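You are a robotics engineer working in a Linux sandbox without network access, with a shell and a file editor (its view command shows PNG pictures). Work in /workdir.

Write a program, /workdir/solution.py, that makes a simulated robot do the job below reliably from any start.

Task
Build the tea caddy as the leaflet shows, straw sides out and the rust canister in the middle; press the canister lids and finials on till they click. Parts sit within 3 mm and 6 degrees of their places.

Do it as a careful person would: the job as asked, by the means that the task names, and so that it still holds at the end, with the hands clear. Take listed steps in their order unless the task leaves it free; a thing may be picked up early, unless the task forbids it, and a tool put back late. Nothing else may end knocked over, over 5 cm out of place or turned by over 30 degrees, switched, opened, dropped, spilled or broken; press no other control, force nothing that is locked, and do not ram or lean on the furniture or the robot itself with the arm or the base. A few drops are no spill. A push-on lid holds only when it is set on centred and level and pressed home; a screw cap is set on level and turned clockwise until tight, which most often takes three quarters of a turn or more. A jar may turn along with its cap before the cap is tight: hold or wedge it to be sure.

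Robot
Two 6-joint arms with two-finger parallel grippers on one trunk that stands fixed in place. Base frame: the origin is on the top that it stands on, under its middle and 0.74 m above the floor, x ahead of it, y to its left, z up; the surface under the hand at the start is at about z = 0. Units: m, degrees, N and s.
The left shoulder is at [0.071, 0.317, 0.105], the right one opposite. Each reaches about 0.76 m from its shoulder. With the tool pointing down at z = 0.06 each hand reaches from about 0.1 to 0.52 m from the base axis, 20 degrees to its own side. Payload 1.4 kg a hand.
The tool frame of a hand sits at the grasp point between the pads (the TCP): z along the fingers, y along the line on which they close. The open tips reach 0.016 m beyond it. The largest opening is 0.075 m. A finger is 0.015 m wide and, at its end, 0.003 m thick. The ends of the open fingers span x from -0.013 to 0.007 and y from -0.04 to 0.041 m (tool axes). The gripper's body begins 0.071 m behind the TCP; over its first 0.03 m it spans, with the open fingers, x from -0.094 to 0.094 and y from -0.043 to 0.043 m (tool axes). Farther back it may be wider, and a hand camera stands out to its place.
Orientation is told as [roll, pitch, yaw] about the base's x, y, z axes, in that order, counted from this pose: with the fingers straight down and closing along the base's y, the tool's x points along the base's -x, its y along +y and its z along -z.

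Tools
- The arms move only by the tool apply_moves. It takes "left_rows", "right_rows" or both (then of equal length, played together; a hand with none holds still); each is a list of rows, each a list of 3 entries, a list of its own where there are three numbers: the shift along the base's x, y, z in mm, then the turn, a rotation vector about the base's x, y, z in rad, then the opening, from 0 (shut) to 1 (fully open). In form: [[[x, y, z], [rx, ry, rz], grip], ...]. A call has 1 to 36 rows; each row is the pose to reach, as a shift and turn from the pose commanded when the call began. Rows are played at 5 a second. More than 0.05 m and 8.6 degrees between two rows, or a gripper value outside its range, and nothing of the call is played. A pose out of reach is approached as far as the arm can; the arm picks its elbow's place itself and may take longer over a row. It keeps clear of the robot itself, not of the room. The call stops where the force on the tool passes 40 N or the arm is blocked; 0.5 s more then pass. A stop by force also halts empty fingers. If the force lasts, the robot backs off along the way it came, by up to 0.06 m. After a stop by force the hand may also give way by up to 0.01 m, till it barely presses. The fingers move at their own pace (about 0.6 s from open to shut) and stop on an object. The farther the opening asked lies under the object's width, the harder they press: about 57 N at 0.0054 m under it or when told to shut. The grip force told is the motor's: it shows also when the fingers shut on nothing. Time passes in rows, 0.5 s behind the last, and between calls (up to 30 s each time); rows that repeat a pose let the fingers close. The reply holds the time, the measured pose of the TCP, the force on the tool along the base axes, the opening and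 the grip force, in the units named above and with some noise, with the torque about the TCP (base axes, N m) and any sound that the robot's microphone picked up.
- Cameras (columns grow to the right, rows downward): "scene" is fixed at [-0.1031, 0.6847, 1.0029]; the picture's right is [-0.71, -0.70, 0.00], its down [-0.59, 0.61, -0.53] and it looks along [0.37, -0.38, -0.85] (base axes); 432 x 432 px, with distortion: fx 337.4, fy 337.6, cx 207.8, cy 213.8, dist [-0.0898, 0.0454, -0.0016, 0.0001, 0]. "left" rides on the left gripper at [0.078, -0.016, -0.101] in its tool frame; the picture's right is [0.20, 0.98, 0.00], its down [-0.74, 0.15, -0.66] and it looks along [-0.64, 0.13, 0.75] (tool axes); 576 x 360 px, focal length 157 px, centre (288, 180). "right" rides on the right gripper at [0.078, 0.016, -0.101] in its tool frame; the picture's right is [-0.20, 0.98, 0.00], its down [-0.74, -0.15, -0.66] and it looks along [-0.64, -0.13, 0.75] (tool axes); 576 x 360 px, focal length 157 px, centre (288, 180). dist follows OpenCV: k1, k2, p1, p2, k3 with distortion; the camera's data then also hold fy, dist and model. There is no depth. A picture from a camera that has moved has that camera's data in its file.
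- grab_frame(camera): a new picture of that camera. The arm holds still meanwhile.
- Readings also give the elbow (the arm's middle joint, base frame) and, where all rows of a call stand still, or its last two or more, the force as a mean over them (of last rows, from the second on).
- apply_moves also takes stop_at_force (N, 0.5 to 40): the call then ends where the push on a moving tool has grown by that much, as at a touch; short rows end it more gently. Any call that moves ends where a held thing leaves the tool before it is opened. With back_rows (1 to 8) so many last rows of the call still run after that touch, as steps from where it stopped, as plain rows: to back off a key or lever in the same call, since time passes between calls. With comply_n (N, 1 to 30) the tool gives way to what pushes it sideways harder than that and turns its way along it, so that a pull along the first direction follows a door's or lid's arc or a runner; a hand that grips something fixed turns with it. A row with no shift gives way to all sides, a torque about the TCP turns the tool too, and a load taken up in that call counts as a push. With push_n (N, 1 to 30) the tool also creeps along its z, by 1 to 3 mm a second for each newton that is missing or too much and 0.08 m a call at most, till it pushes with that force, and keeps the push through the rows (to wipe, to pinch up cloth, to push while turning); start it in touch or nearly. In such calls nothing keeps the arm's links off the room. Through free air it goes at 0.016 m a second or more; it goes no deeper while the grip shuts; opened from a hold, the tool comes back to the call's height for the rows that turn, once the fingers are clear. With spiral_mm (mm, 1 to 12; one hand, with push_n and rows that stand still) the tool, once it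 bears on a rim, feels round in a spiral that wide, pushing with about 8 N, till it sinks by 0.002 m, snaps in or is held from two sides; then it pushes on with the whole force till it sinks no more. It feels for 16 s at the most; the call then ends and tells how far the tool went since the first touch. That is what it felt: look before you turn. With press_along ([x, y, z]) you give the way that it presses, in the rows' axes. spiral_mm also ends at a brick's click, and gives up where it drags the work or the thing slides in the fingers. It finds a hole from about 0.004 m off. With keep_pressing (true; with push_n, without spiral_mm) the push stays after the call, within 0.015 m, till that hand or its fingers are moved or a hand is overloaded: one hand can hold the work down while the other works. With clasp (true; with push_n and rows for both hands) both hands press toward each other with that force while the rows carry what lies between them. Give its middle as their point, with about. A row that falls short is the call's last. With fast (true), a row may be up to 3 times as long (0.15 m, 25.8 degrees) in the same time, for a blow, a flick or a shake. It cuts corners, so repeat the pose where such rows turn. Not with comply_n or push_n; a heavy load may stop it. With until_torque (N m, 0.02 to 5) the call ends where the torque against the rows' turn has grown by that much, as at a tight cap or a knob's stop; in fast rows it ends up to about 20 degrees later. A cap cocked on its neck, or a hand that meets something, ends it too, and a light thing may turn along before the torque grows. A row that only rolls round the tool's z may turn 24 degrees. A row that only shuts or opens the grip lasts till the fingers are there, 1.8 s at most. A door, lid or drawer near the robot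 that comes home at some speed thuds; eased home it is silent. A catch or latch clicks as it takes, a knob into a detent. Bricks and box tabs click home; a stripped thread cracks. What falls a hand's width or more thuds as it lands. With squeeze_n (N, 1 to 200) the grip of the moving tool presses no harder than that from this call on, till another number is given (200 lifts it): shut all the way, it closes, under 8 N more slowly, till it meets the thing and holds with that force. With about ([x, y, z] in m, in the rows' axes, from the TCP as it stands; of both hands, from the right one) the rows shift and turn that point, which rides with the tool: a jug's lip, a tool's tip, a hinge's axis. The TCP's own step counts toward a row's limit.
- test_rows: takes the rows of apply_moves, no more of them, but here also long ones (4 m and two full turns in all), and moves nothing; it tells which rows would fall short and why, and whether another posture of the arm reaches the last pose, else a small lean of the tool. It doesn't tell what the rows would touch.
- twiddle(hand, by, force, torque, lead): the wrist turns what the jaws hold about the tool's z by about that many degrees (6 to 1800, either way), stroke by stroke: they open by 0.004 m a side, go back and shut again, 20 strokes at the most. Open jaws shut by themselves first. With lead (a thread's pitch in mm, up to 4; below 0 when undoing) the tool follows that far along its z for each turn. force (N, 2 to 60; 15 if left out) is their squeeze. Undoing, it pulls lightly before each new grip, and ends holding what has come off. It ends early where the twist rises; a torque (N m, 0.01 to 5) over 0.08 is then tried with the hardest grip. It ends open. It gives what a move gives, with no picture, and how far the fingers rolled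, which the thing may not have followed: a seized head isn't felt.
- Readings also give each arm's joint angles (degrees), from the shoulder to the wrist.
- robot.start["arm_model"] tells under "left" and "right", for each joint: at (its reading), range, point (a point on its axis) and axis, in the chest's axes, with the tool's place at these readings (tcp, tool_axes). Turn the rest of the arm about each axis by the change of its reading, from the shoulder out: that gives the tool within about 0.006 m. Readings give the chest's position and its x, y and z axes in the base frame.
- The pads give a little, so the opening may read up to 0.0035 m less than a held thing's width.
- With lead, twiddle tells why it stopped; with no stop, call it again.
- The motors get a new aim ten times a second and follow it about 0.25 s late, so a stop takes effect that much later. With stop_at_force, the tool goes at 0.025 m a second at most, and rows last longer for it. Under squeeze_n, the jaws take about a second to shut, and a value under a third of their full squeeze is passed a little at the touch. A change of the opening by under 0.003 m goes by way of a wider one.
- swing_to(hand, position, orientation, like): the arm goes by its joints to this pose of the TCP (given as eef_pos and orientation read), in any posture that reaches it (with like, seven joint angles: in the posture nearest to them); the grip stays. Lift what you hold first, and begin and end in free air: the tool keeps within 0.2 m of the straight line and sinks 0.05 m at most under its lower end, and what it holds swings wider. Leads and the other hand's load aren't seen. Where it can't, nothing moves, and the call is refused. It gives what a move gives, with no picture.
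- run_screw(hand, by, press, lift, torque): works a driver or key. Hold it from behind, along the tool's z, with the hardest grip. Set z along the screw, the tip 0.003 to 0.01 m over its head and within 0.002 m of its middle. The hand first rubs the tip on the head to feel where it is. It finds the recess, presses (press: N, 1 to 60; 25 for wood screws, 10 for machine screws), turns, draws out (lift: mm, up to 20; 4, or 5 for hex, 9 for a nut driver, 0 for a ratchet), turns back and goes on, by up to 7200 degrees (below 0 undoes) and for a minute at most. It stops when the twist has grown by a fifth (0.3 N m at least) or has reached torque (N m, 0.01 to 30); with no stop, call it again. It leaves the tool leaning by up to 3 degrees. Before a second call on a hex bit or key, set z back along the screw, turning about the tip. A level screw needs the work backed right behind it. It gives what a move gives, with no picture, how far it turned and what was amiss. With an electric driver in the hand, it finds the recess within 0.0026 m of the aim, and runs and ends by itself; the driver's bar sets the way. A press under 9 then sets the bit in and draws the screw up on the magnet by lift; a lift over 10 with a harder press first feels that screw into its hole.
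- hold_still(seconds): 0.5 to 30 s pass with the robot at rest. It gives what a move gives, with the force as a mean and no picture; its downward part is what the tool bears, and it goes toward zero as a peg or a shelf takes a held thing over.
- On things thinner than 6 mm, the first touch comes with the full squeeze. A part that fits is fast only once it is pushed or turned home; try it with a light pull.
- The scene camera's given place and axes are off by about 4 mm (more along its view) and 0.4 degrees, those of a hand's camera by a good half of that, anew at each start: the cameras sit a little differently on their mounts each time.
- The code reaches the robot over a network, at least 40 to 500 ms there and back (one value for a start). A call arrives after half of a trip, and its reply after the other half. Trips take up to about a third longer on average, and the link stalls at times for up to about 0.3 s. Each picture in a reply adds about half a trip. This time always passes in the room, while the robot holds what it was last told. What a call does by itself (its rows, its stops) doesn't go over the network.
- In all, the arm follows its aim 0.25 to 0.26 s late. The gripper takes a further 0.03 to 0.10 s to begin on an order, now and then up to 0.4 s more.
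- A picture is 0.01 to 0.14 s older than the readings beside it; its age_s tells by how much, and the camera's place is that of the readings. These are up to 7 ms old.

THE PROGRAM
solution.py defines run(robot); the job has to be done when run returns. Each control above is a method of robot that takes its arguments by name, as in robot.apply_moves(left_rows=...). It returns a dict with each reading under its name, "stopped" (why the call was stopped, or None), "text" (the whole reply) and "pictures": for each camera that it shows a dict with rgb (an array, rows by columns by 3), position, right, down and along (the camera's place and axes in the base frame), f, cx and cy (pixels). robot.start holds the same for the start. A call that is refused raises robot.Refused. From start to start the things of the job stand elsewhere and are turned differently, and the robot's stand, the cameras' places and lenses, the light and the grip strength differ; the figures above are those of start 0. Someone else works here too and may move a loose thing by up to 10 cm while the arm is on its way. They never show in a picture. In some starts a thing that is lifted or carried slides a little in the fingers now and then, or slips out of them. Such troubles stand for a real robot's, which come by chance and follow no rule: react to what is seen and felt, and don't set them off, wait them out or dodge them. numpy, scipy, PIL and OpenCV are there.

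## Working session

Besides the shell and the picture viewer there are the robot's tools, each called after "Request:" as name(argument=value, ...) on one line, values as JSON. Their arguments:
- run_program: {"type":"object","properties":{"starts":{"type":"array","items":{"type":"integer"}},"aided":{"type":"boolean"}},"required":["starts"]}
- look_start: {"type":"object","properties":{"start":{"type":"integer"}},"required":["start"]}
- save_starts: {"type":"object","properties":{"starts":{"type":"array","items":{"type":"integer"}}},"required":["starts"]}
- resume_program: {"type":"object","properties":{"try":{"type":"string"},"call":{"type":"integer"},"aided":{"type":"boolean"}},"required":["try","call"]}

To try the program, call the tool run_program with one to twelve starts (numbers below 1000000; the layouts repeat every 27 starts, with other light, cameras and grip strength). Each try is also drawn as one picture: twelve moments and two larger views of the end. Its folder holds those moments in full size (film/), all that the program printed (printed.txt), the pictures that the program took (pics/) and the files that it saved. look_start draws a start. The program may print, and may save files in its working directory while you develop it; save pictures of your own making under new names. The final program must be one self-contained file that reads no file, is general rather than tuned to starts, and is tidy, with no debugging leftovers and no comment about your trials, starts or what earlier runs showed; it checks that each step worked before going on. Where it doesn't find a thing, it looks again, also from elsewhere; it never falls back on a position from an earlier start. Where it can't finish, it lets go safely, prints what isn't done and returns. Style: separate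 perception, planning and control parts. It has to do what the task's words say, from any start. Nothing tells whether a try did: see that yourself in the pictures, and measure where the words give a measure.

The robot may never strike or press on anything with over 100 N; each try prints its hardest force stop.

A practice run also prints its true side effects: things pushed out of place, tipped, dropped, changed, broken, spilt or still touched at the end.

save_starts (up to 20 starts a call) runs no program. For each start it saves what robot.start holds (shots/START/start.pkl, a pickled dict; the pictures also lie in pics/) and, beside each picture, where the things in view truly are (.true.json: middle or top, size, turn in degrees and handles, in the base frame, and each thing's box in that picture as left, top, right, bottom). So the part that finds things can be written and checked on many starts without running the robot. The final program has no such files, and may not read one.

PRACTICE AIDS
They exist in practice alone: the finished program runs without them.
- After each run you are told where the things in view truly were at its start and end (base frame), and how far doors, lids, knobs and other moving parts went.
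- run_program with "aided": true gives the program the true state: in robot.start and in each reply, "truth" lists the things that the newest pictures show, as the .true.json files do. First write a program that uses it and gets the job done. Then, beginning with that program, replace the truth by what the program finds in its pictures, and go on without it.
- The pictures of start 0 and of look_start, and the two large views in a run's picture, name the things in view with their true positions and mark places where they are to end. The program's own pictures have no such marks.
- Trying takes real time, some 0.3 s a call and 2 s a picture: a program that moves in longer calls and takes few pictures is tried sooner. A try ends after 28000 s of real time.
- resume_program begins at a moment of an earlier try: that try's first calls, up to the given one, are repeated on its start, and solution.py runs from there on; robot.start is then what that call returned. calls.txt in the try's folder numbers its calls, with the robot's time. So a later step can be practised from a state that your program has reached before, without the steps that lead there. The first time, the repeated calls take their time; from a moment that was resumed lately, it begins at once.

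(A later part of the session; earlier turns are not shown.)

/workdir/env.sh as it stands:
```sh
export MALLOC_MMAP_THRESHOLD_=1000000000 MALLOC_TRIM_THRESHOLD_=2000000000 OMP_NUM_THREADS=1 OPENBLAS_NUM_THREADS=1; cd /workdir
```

View /workdir/v/whole108.png

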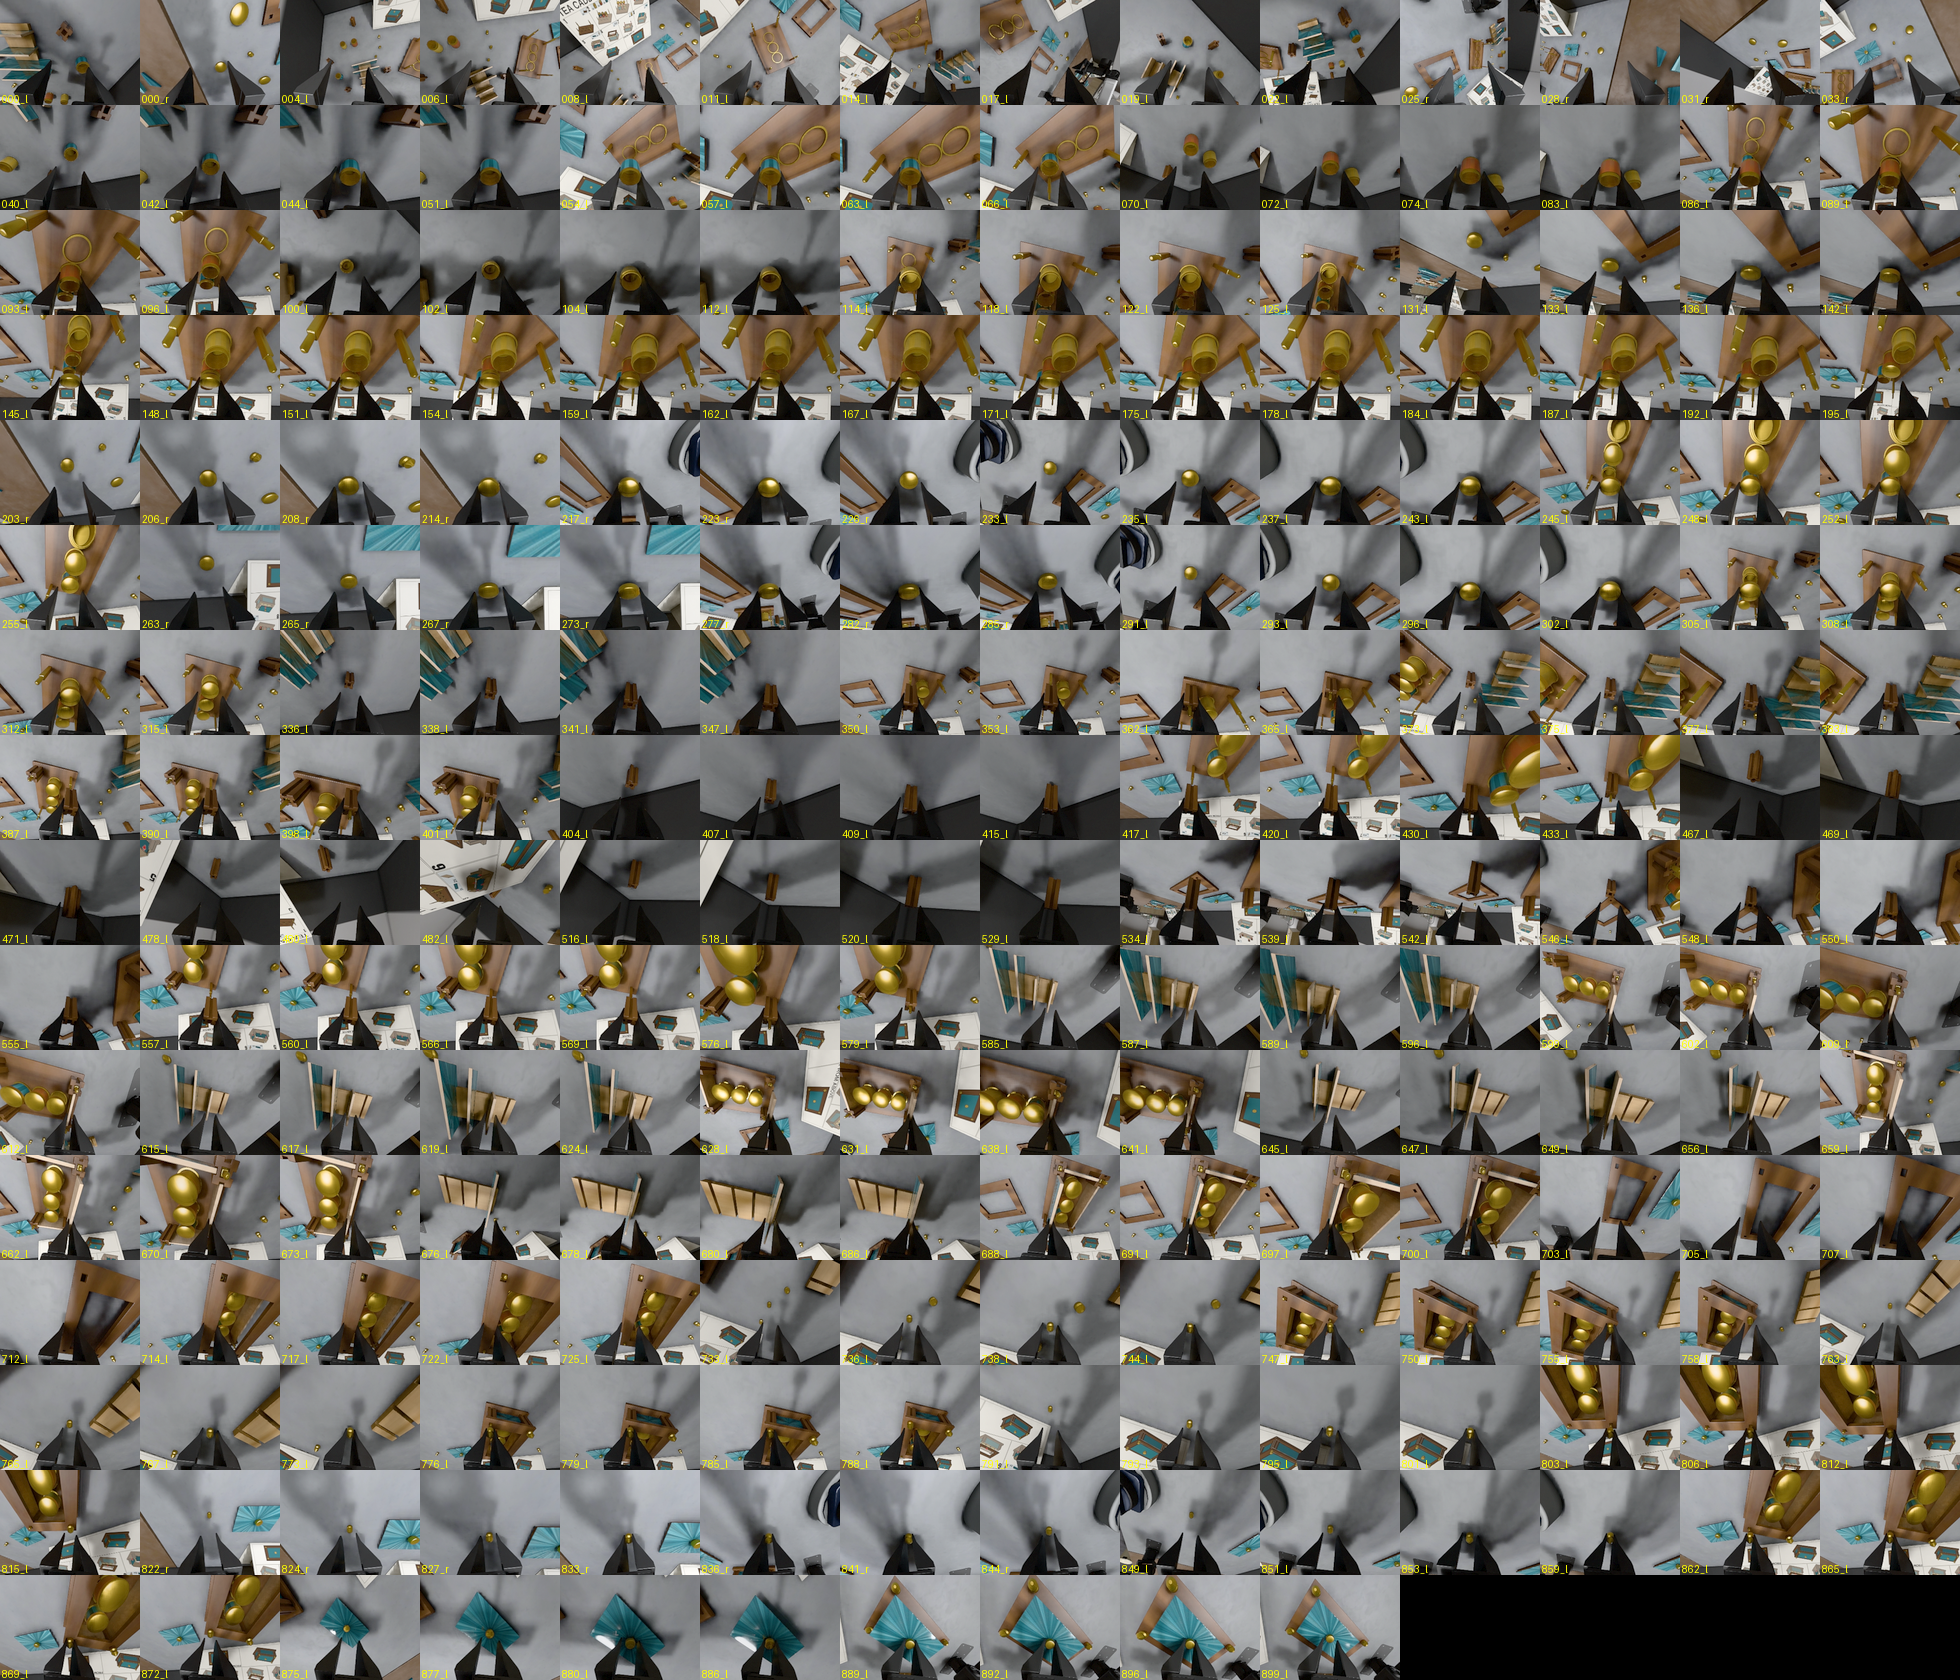

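```bash
cd /workdir; . ./env.sh; python dev/sheet.py 040_start108 467 542 4 0.7; sed -n 1,30p dev/sheet.py
```

```text
# sheet.py RUN first last [cols] [scale]
import sys,glob,cv2,numpy as np,json
run,a,b=sys.argv[1],int(sys.argv[2]),int(sys.argv[3]); cols=int(sys.argv[4]) if len(sys.argv)>4 else 3; s=float(sys.argv[5]) if len(sys.argv)>5 else 1
F=[f for f in sorted(glob.glob(f'/workdir/runs/{run}/pics/*.png'),key=lambda f:int(f.split('/')[-1].split('_')[0])) if a<=int(f.split('/')[-1].split('_')[0])<=b]
T=[]
for f in F:
    im=cv2.resize(cv2.imread(f),None,fx=s,fy=s,interpolation=cv2.INTER_AREA if s<1 else cv2.INTER_CUBIC); j=json.load(open(f[:-3]+'json'))
    cv2.putText(im,f.split('/')[-1][:-4]+' '+str(np.round(np.array(j.get('position',[0]))*1000).astype(int)),(4,14),0,.45,(0,255,255),1); T.append(im)
while len(T)%cols: T.append(T[0]*0)
cv2.imwrite('/workdir/v/a.png',np.vstack([np.hstack(T[i:i+cols]) for i in range(0,len(T),cols)]))
```

View /workdir/v/whole109.png

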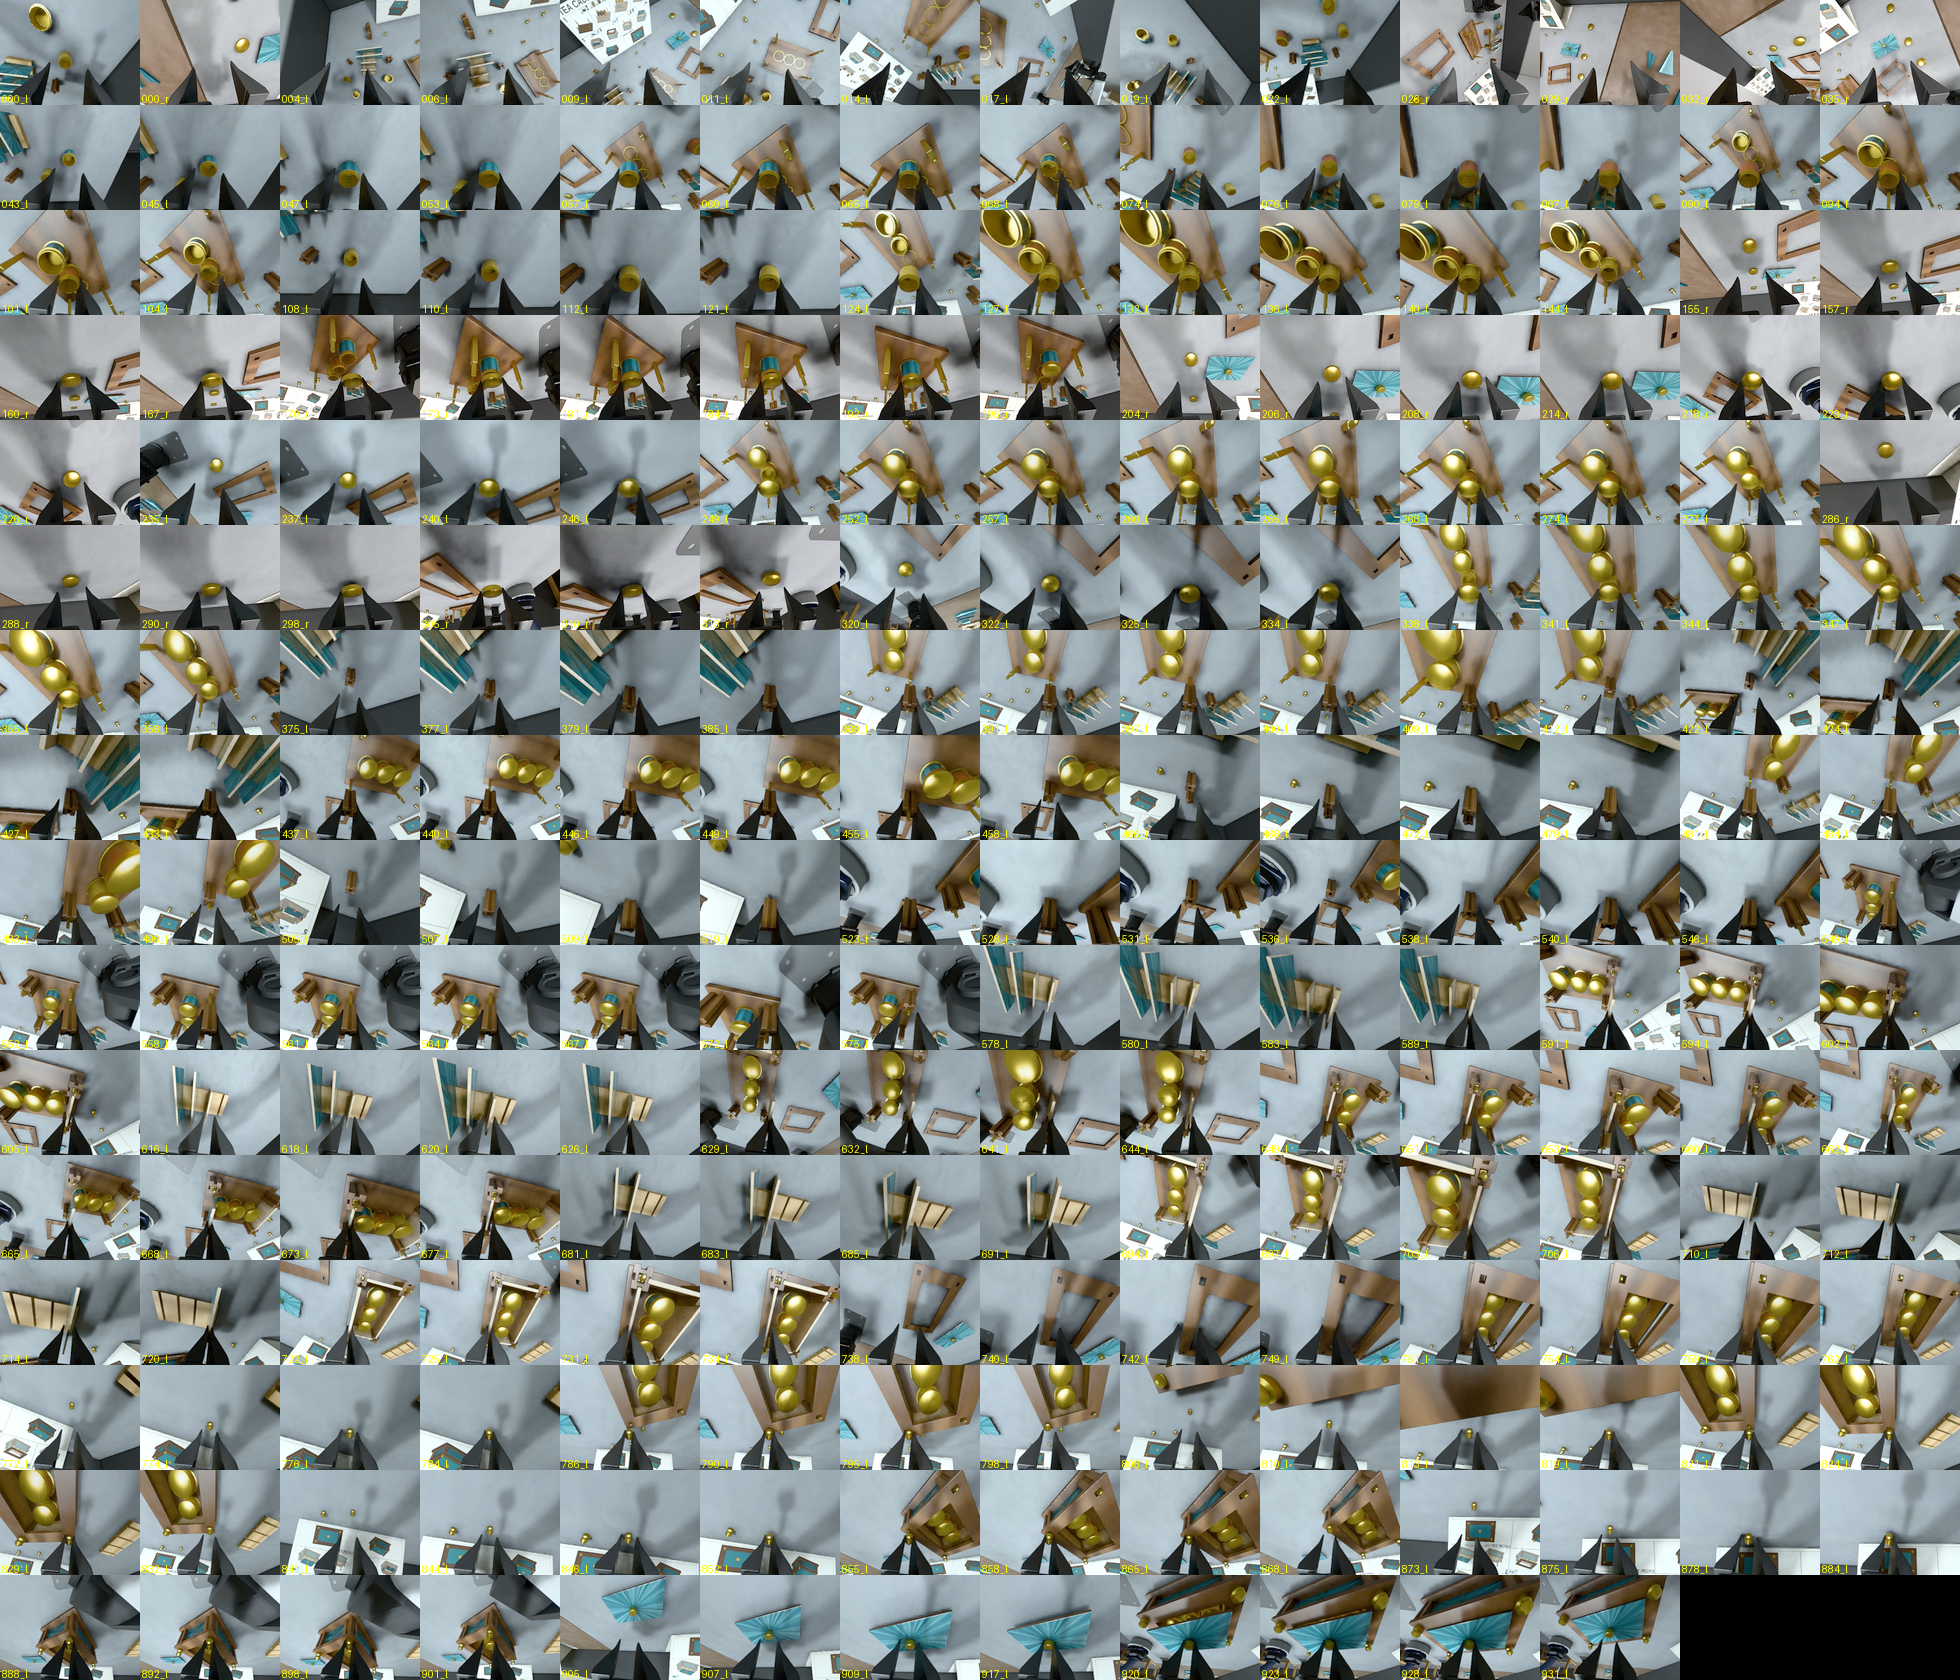

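View /workdir/v/a.png

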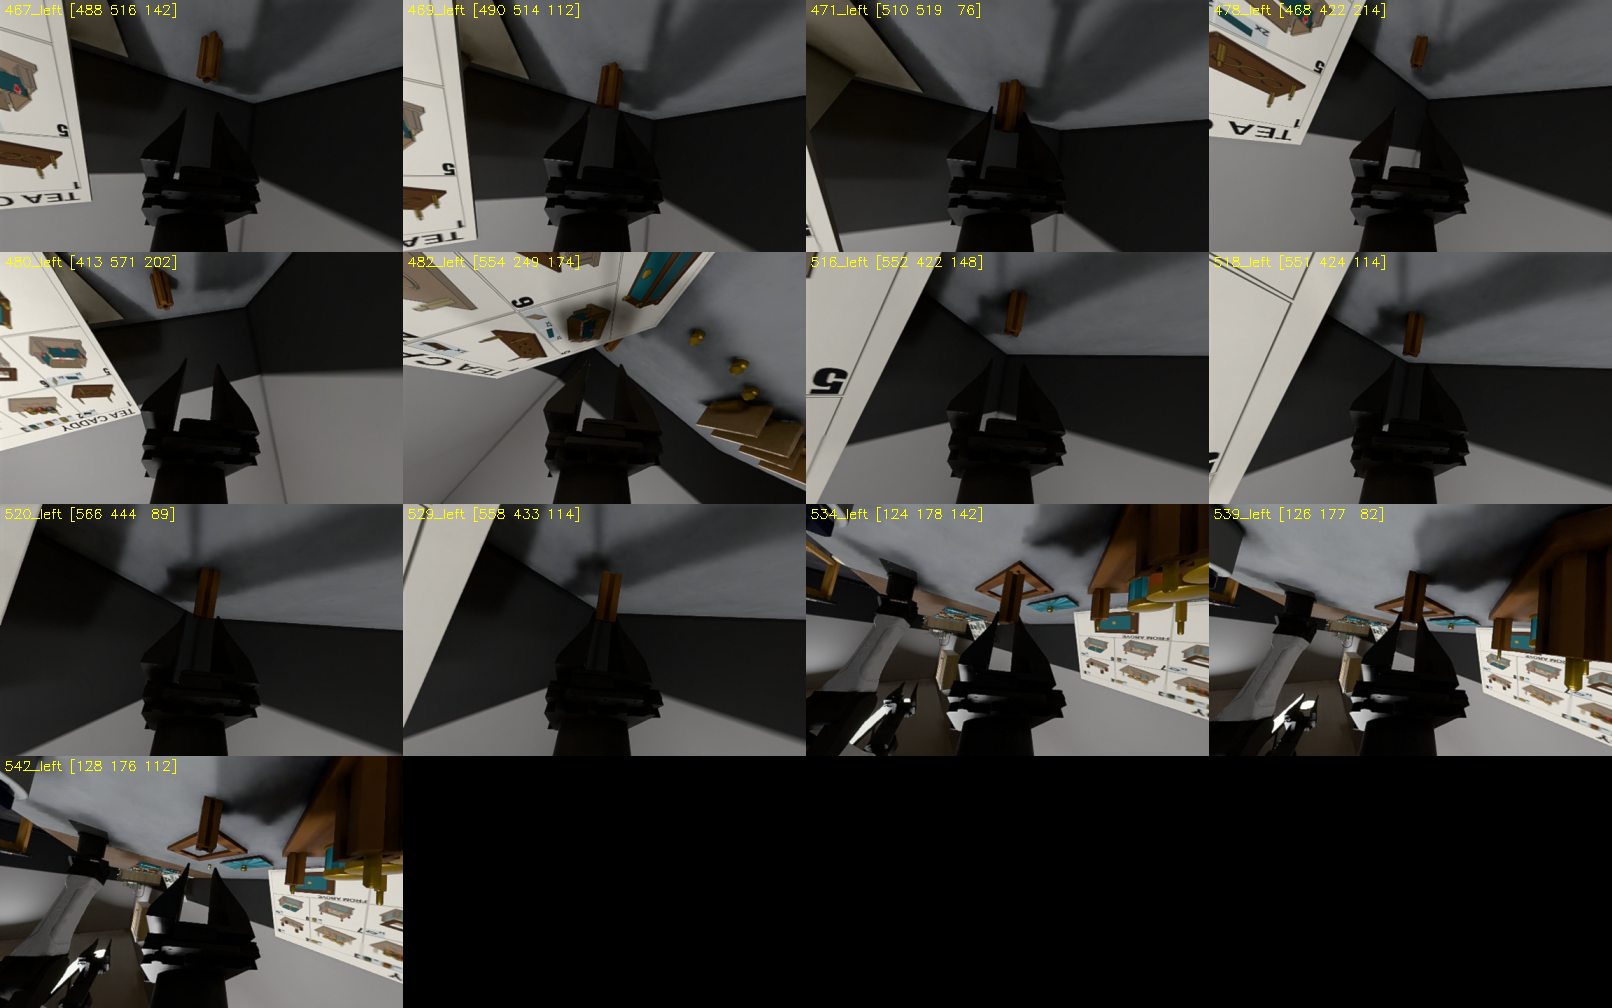

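View /workdir/v/whole110.png

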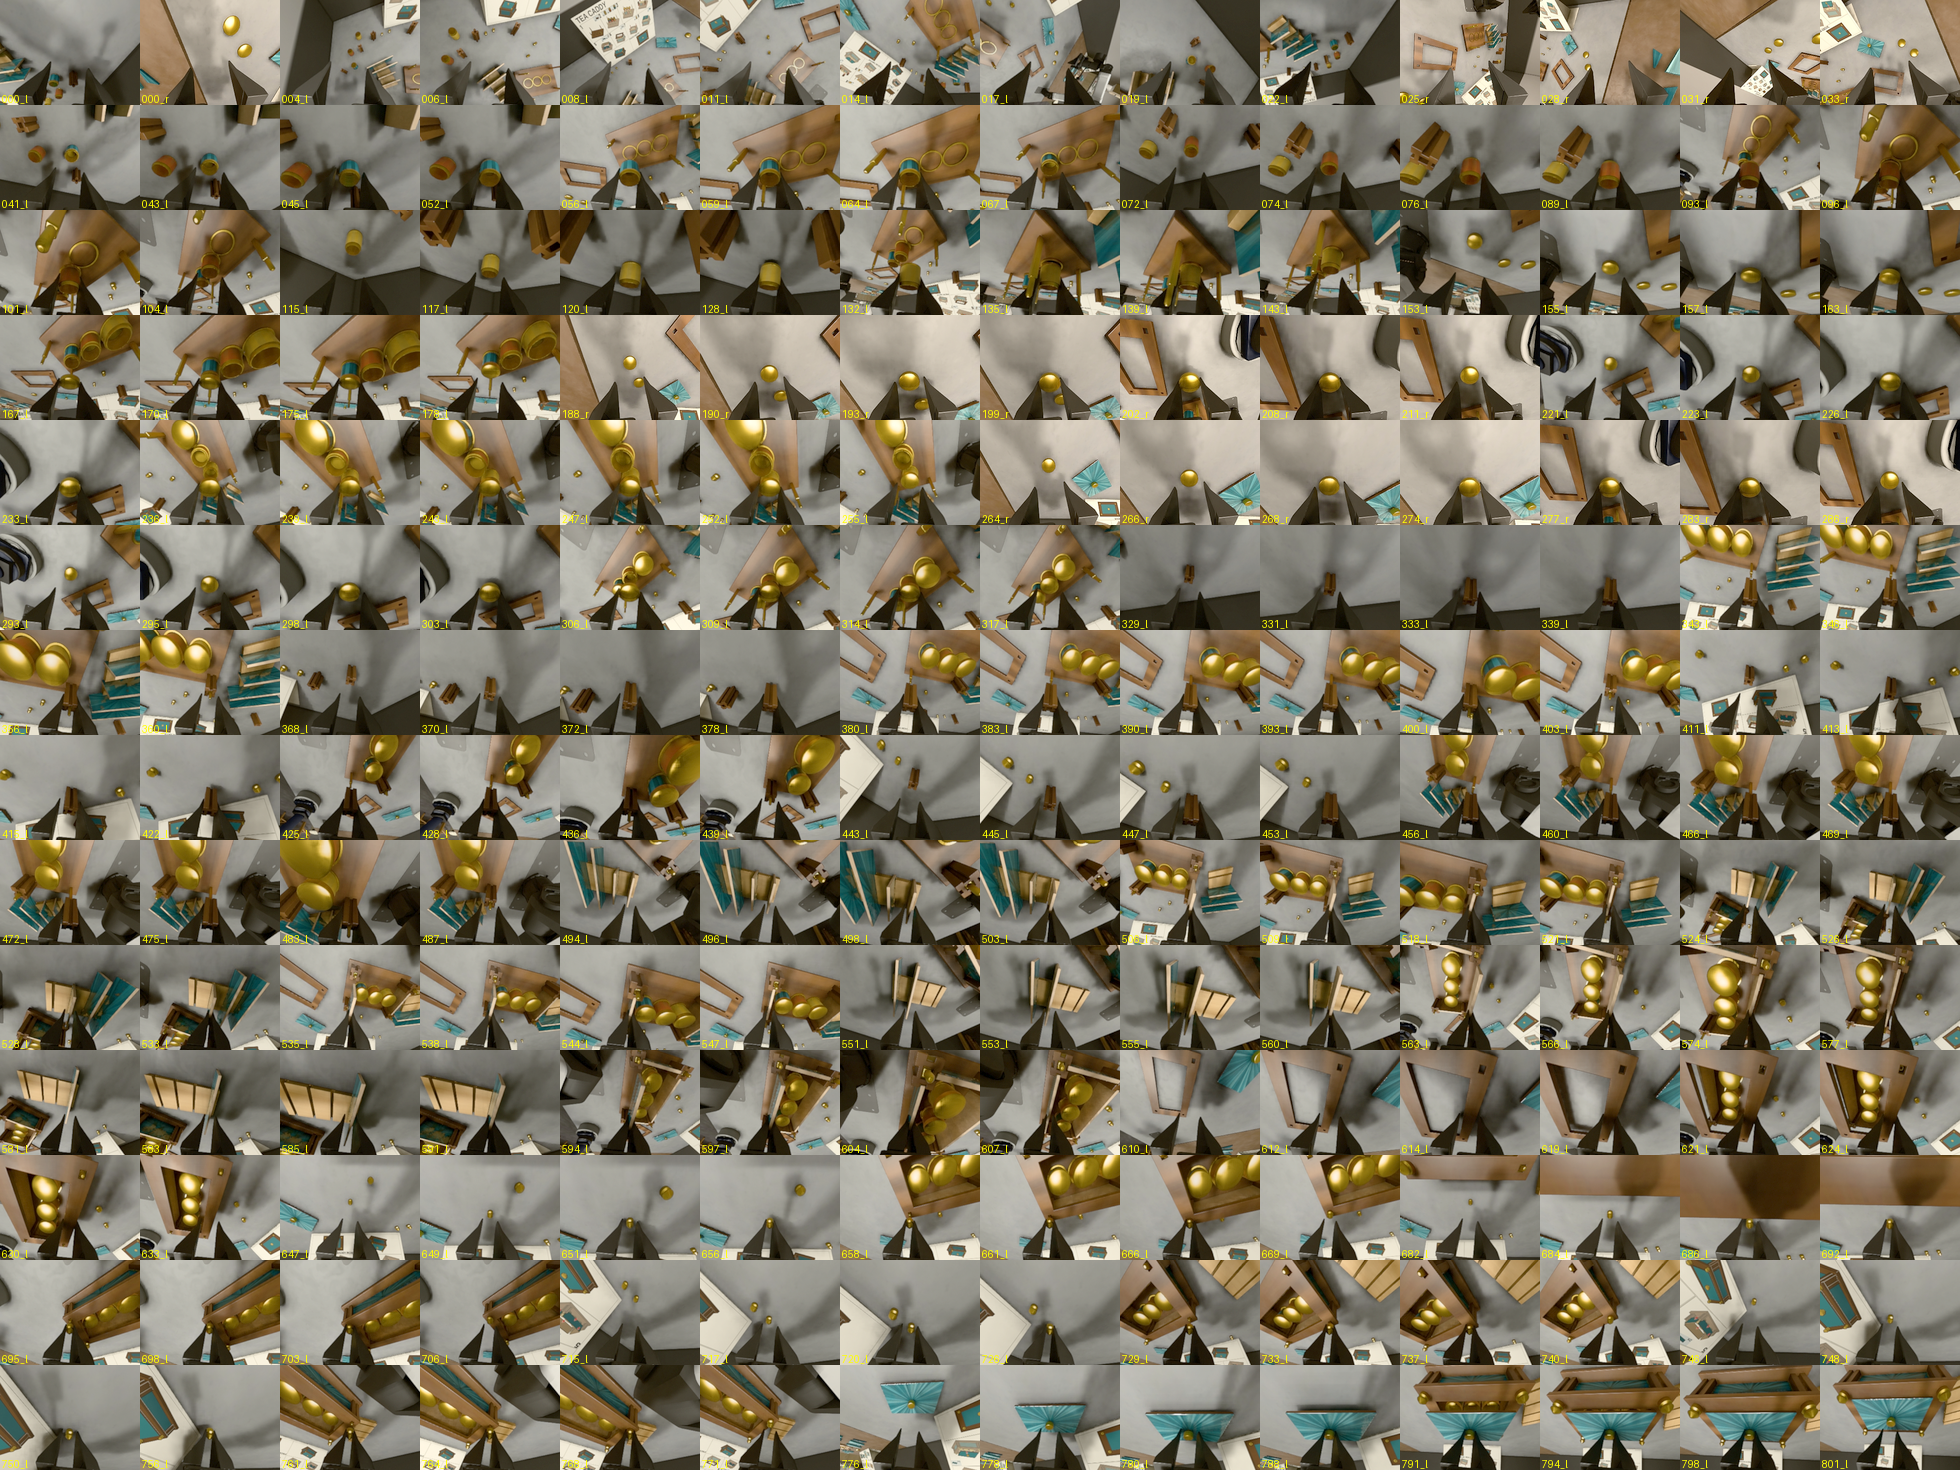

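View /workdir/v/whole111.png

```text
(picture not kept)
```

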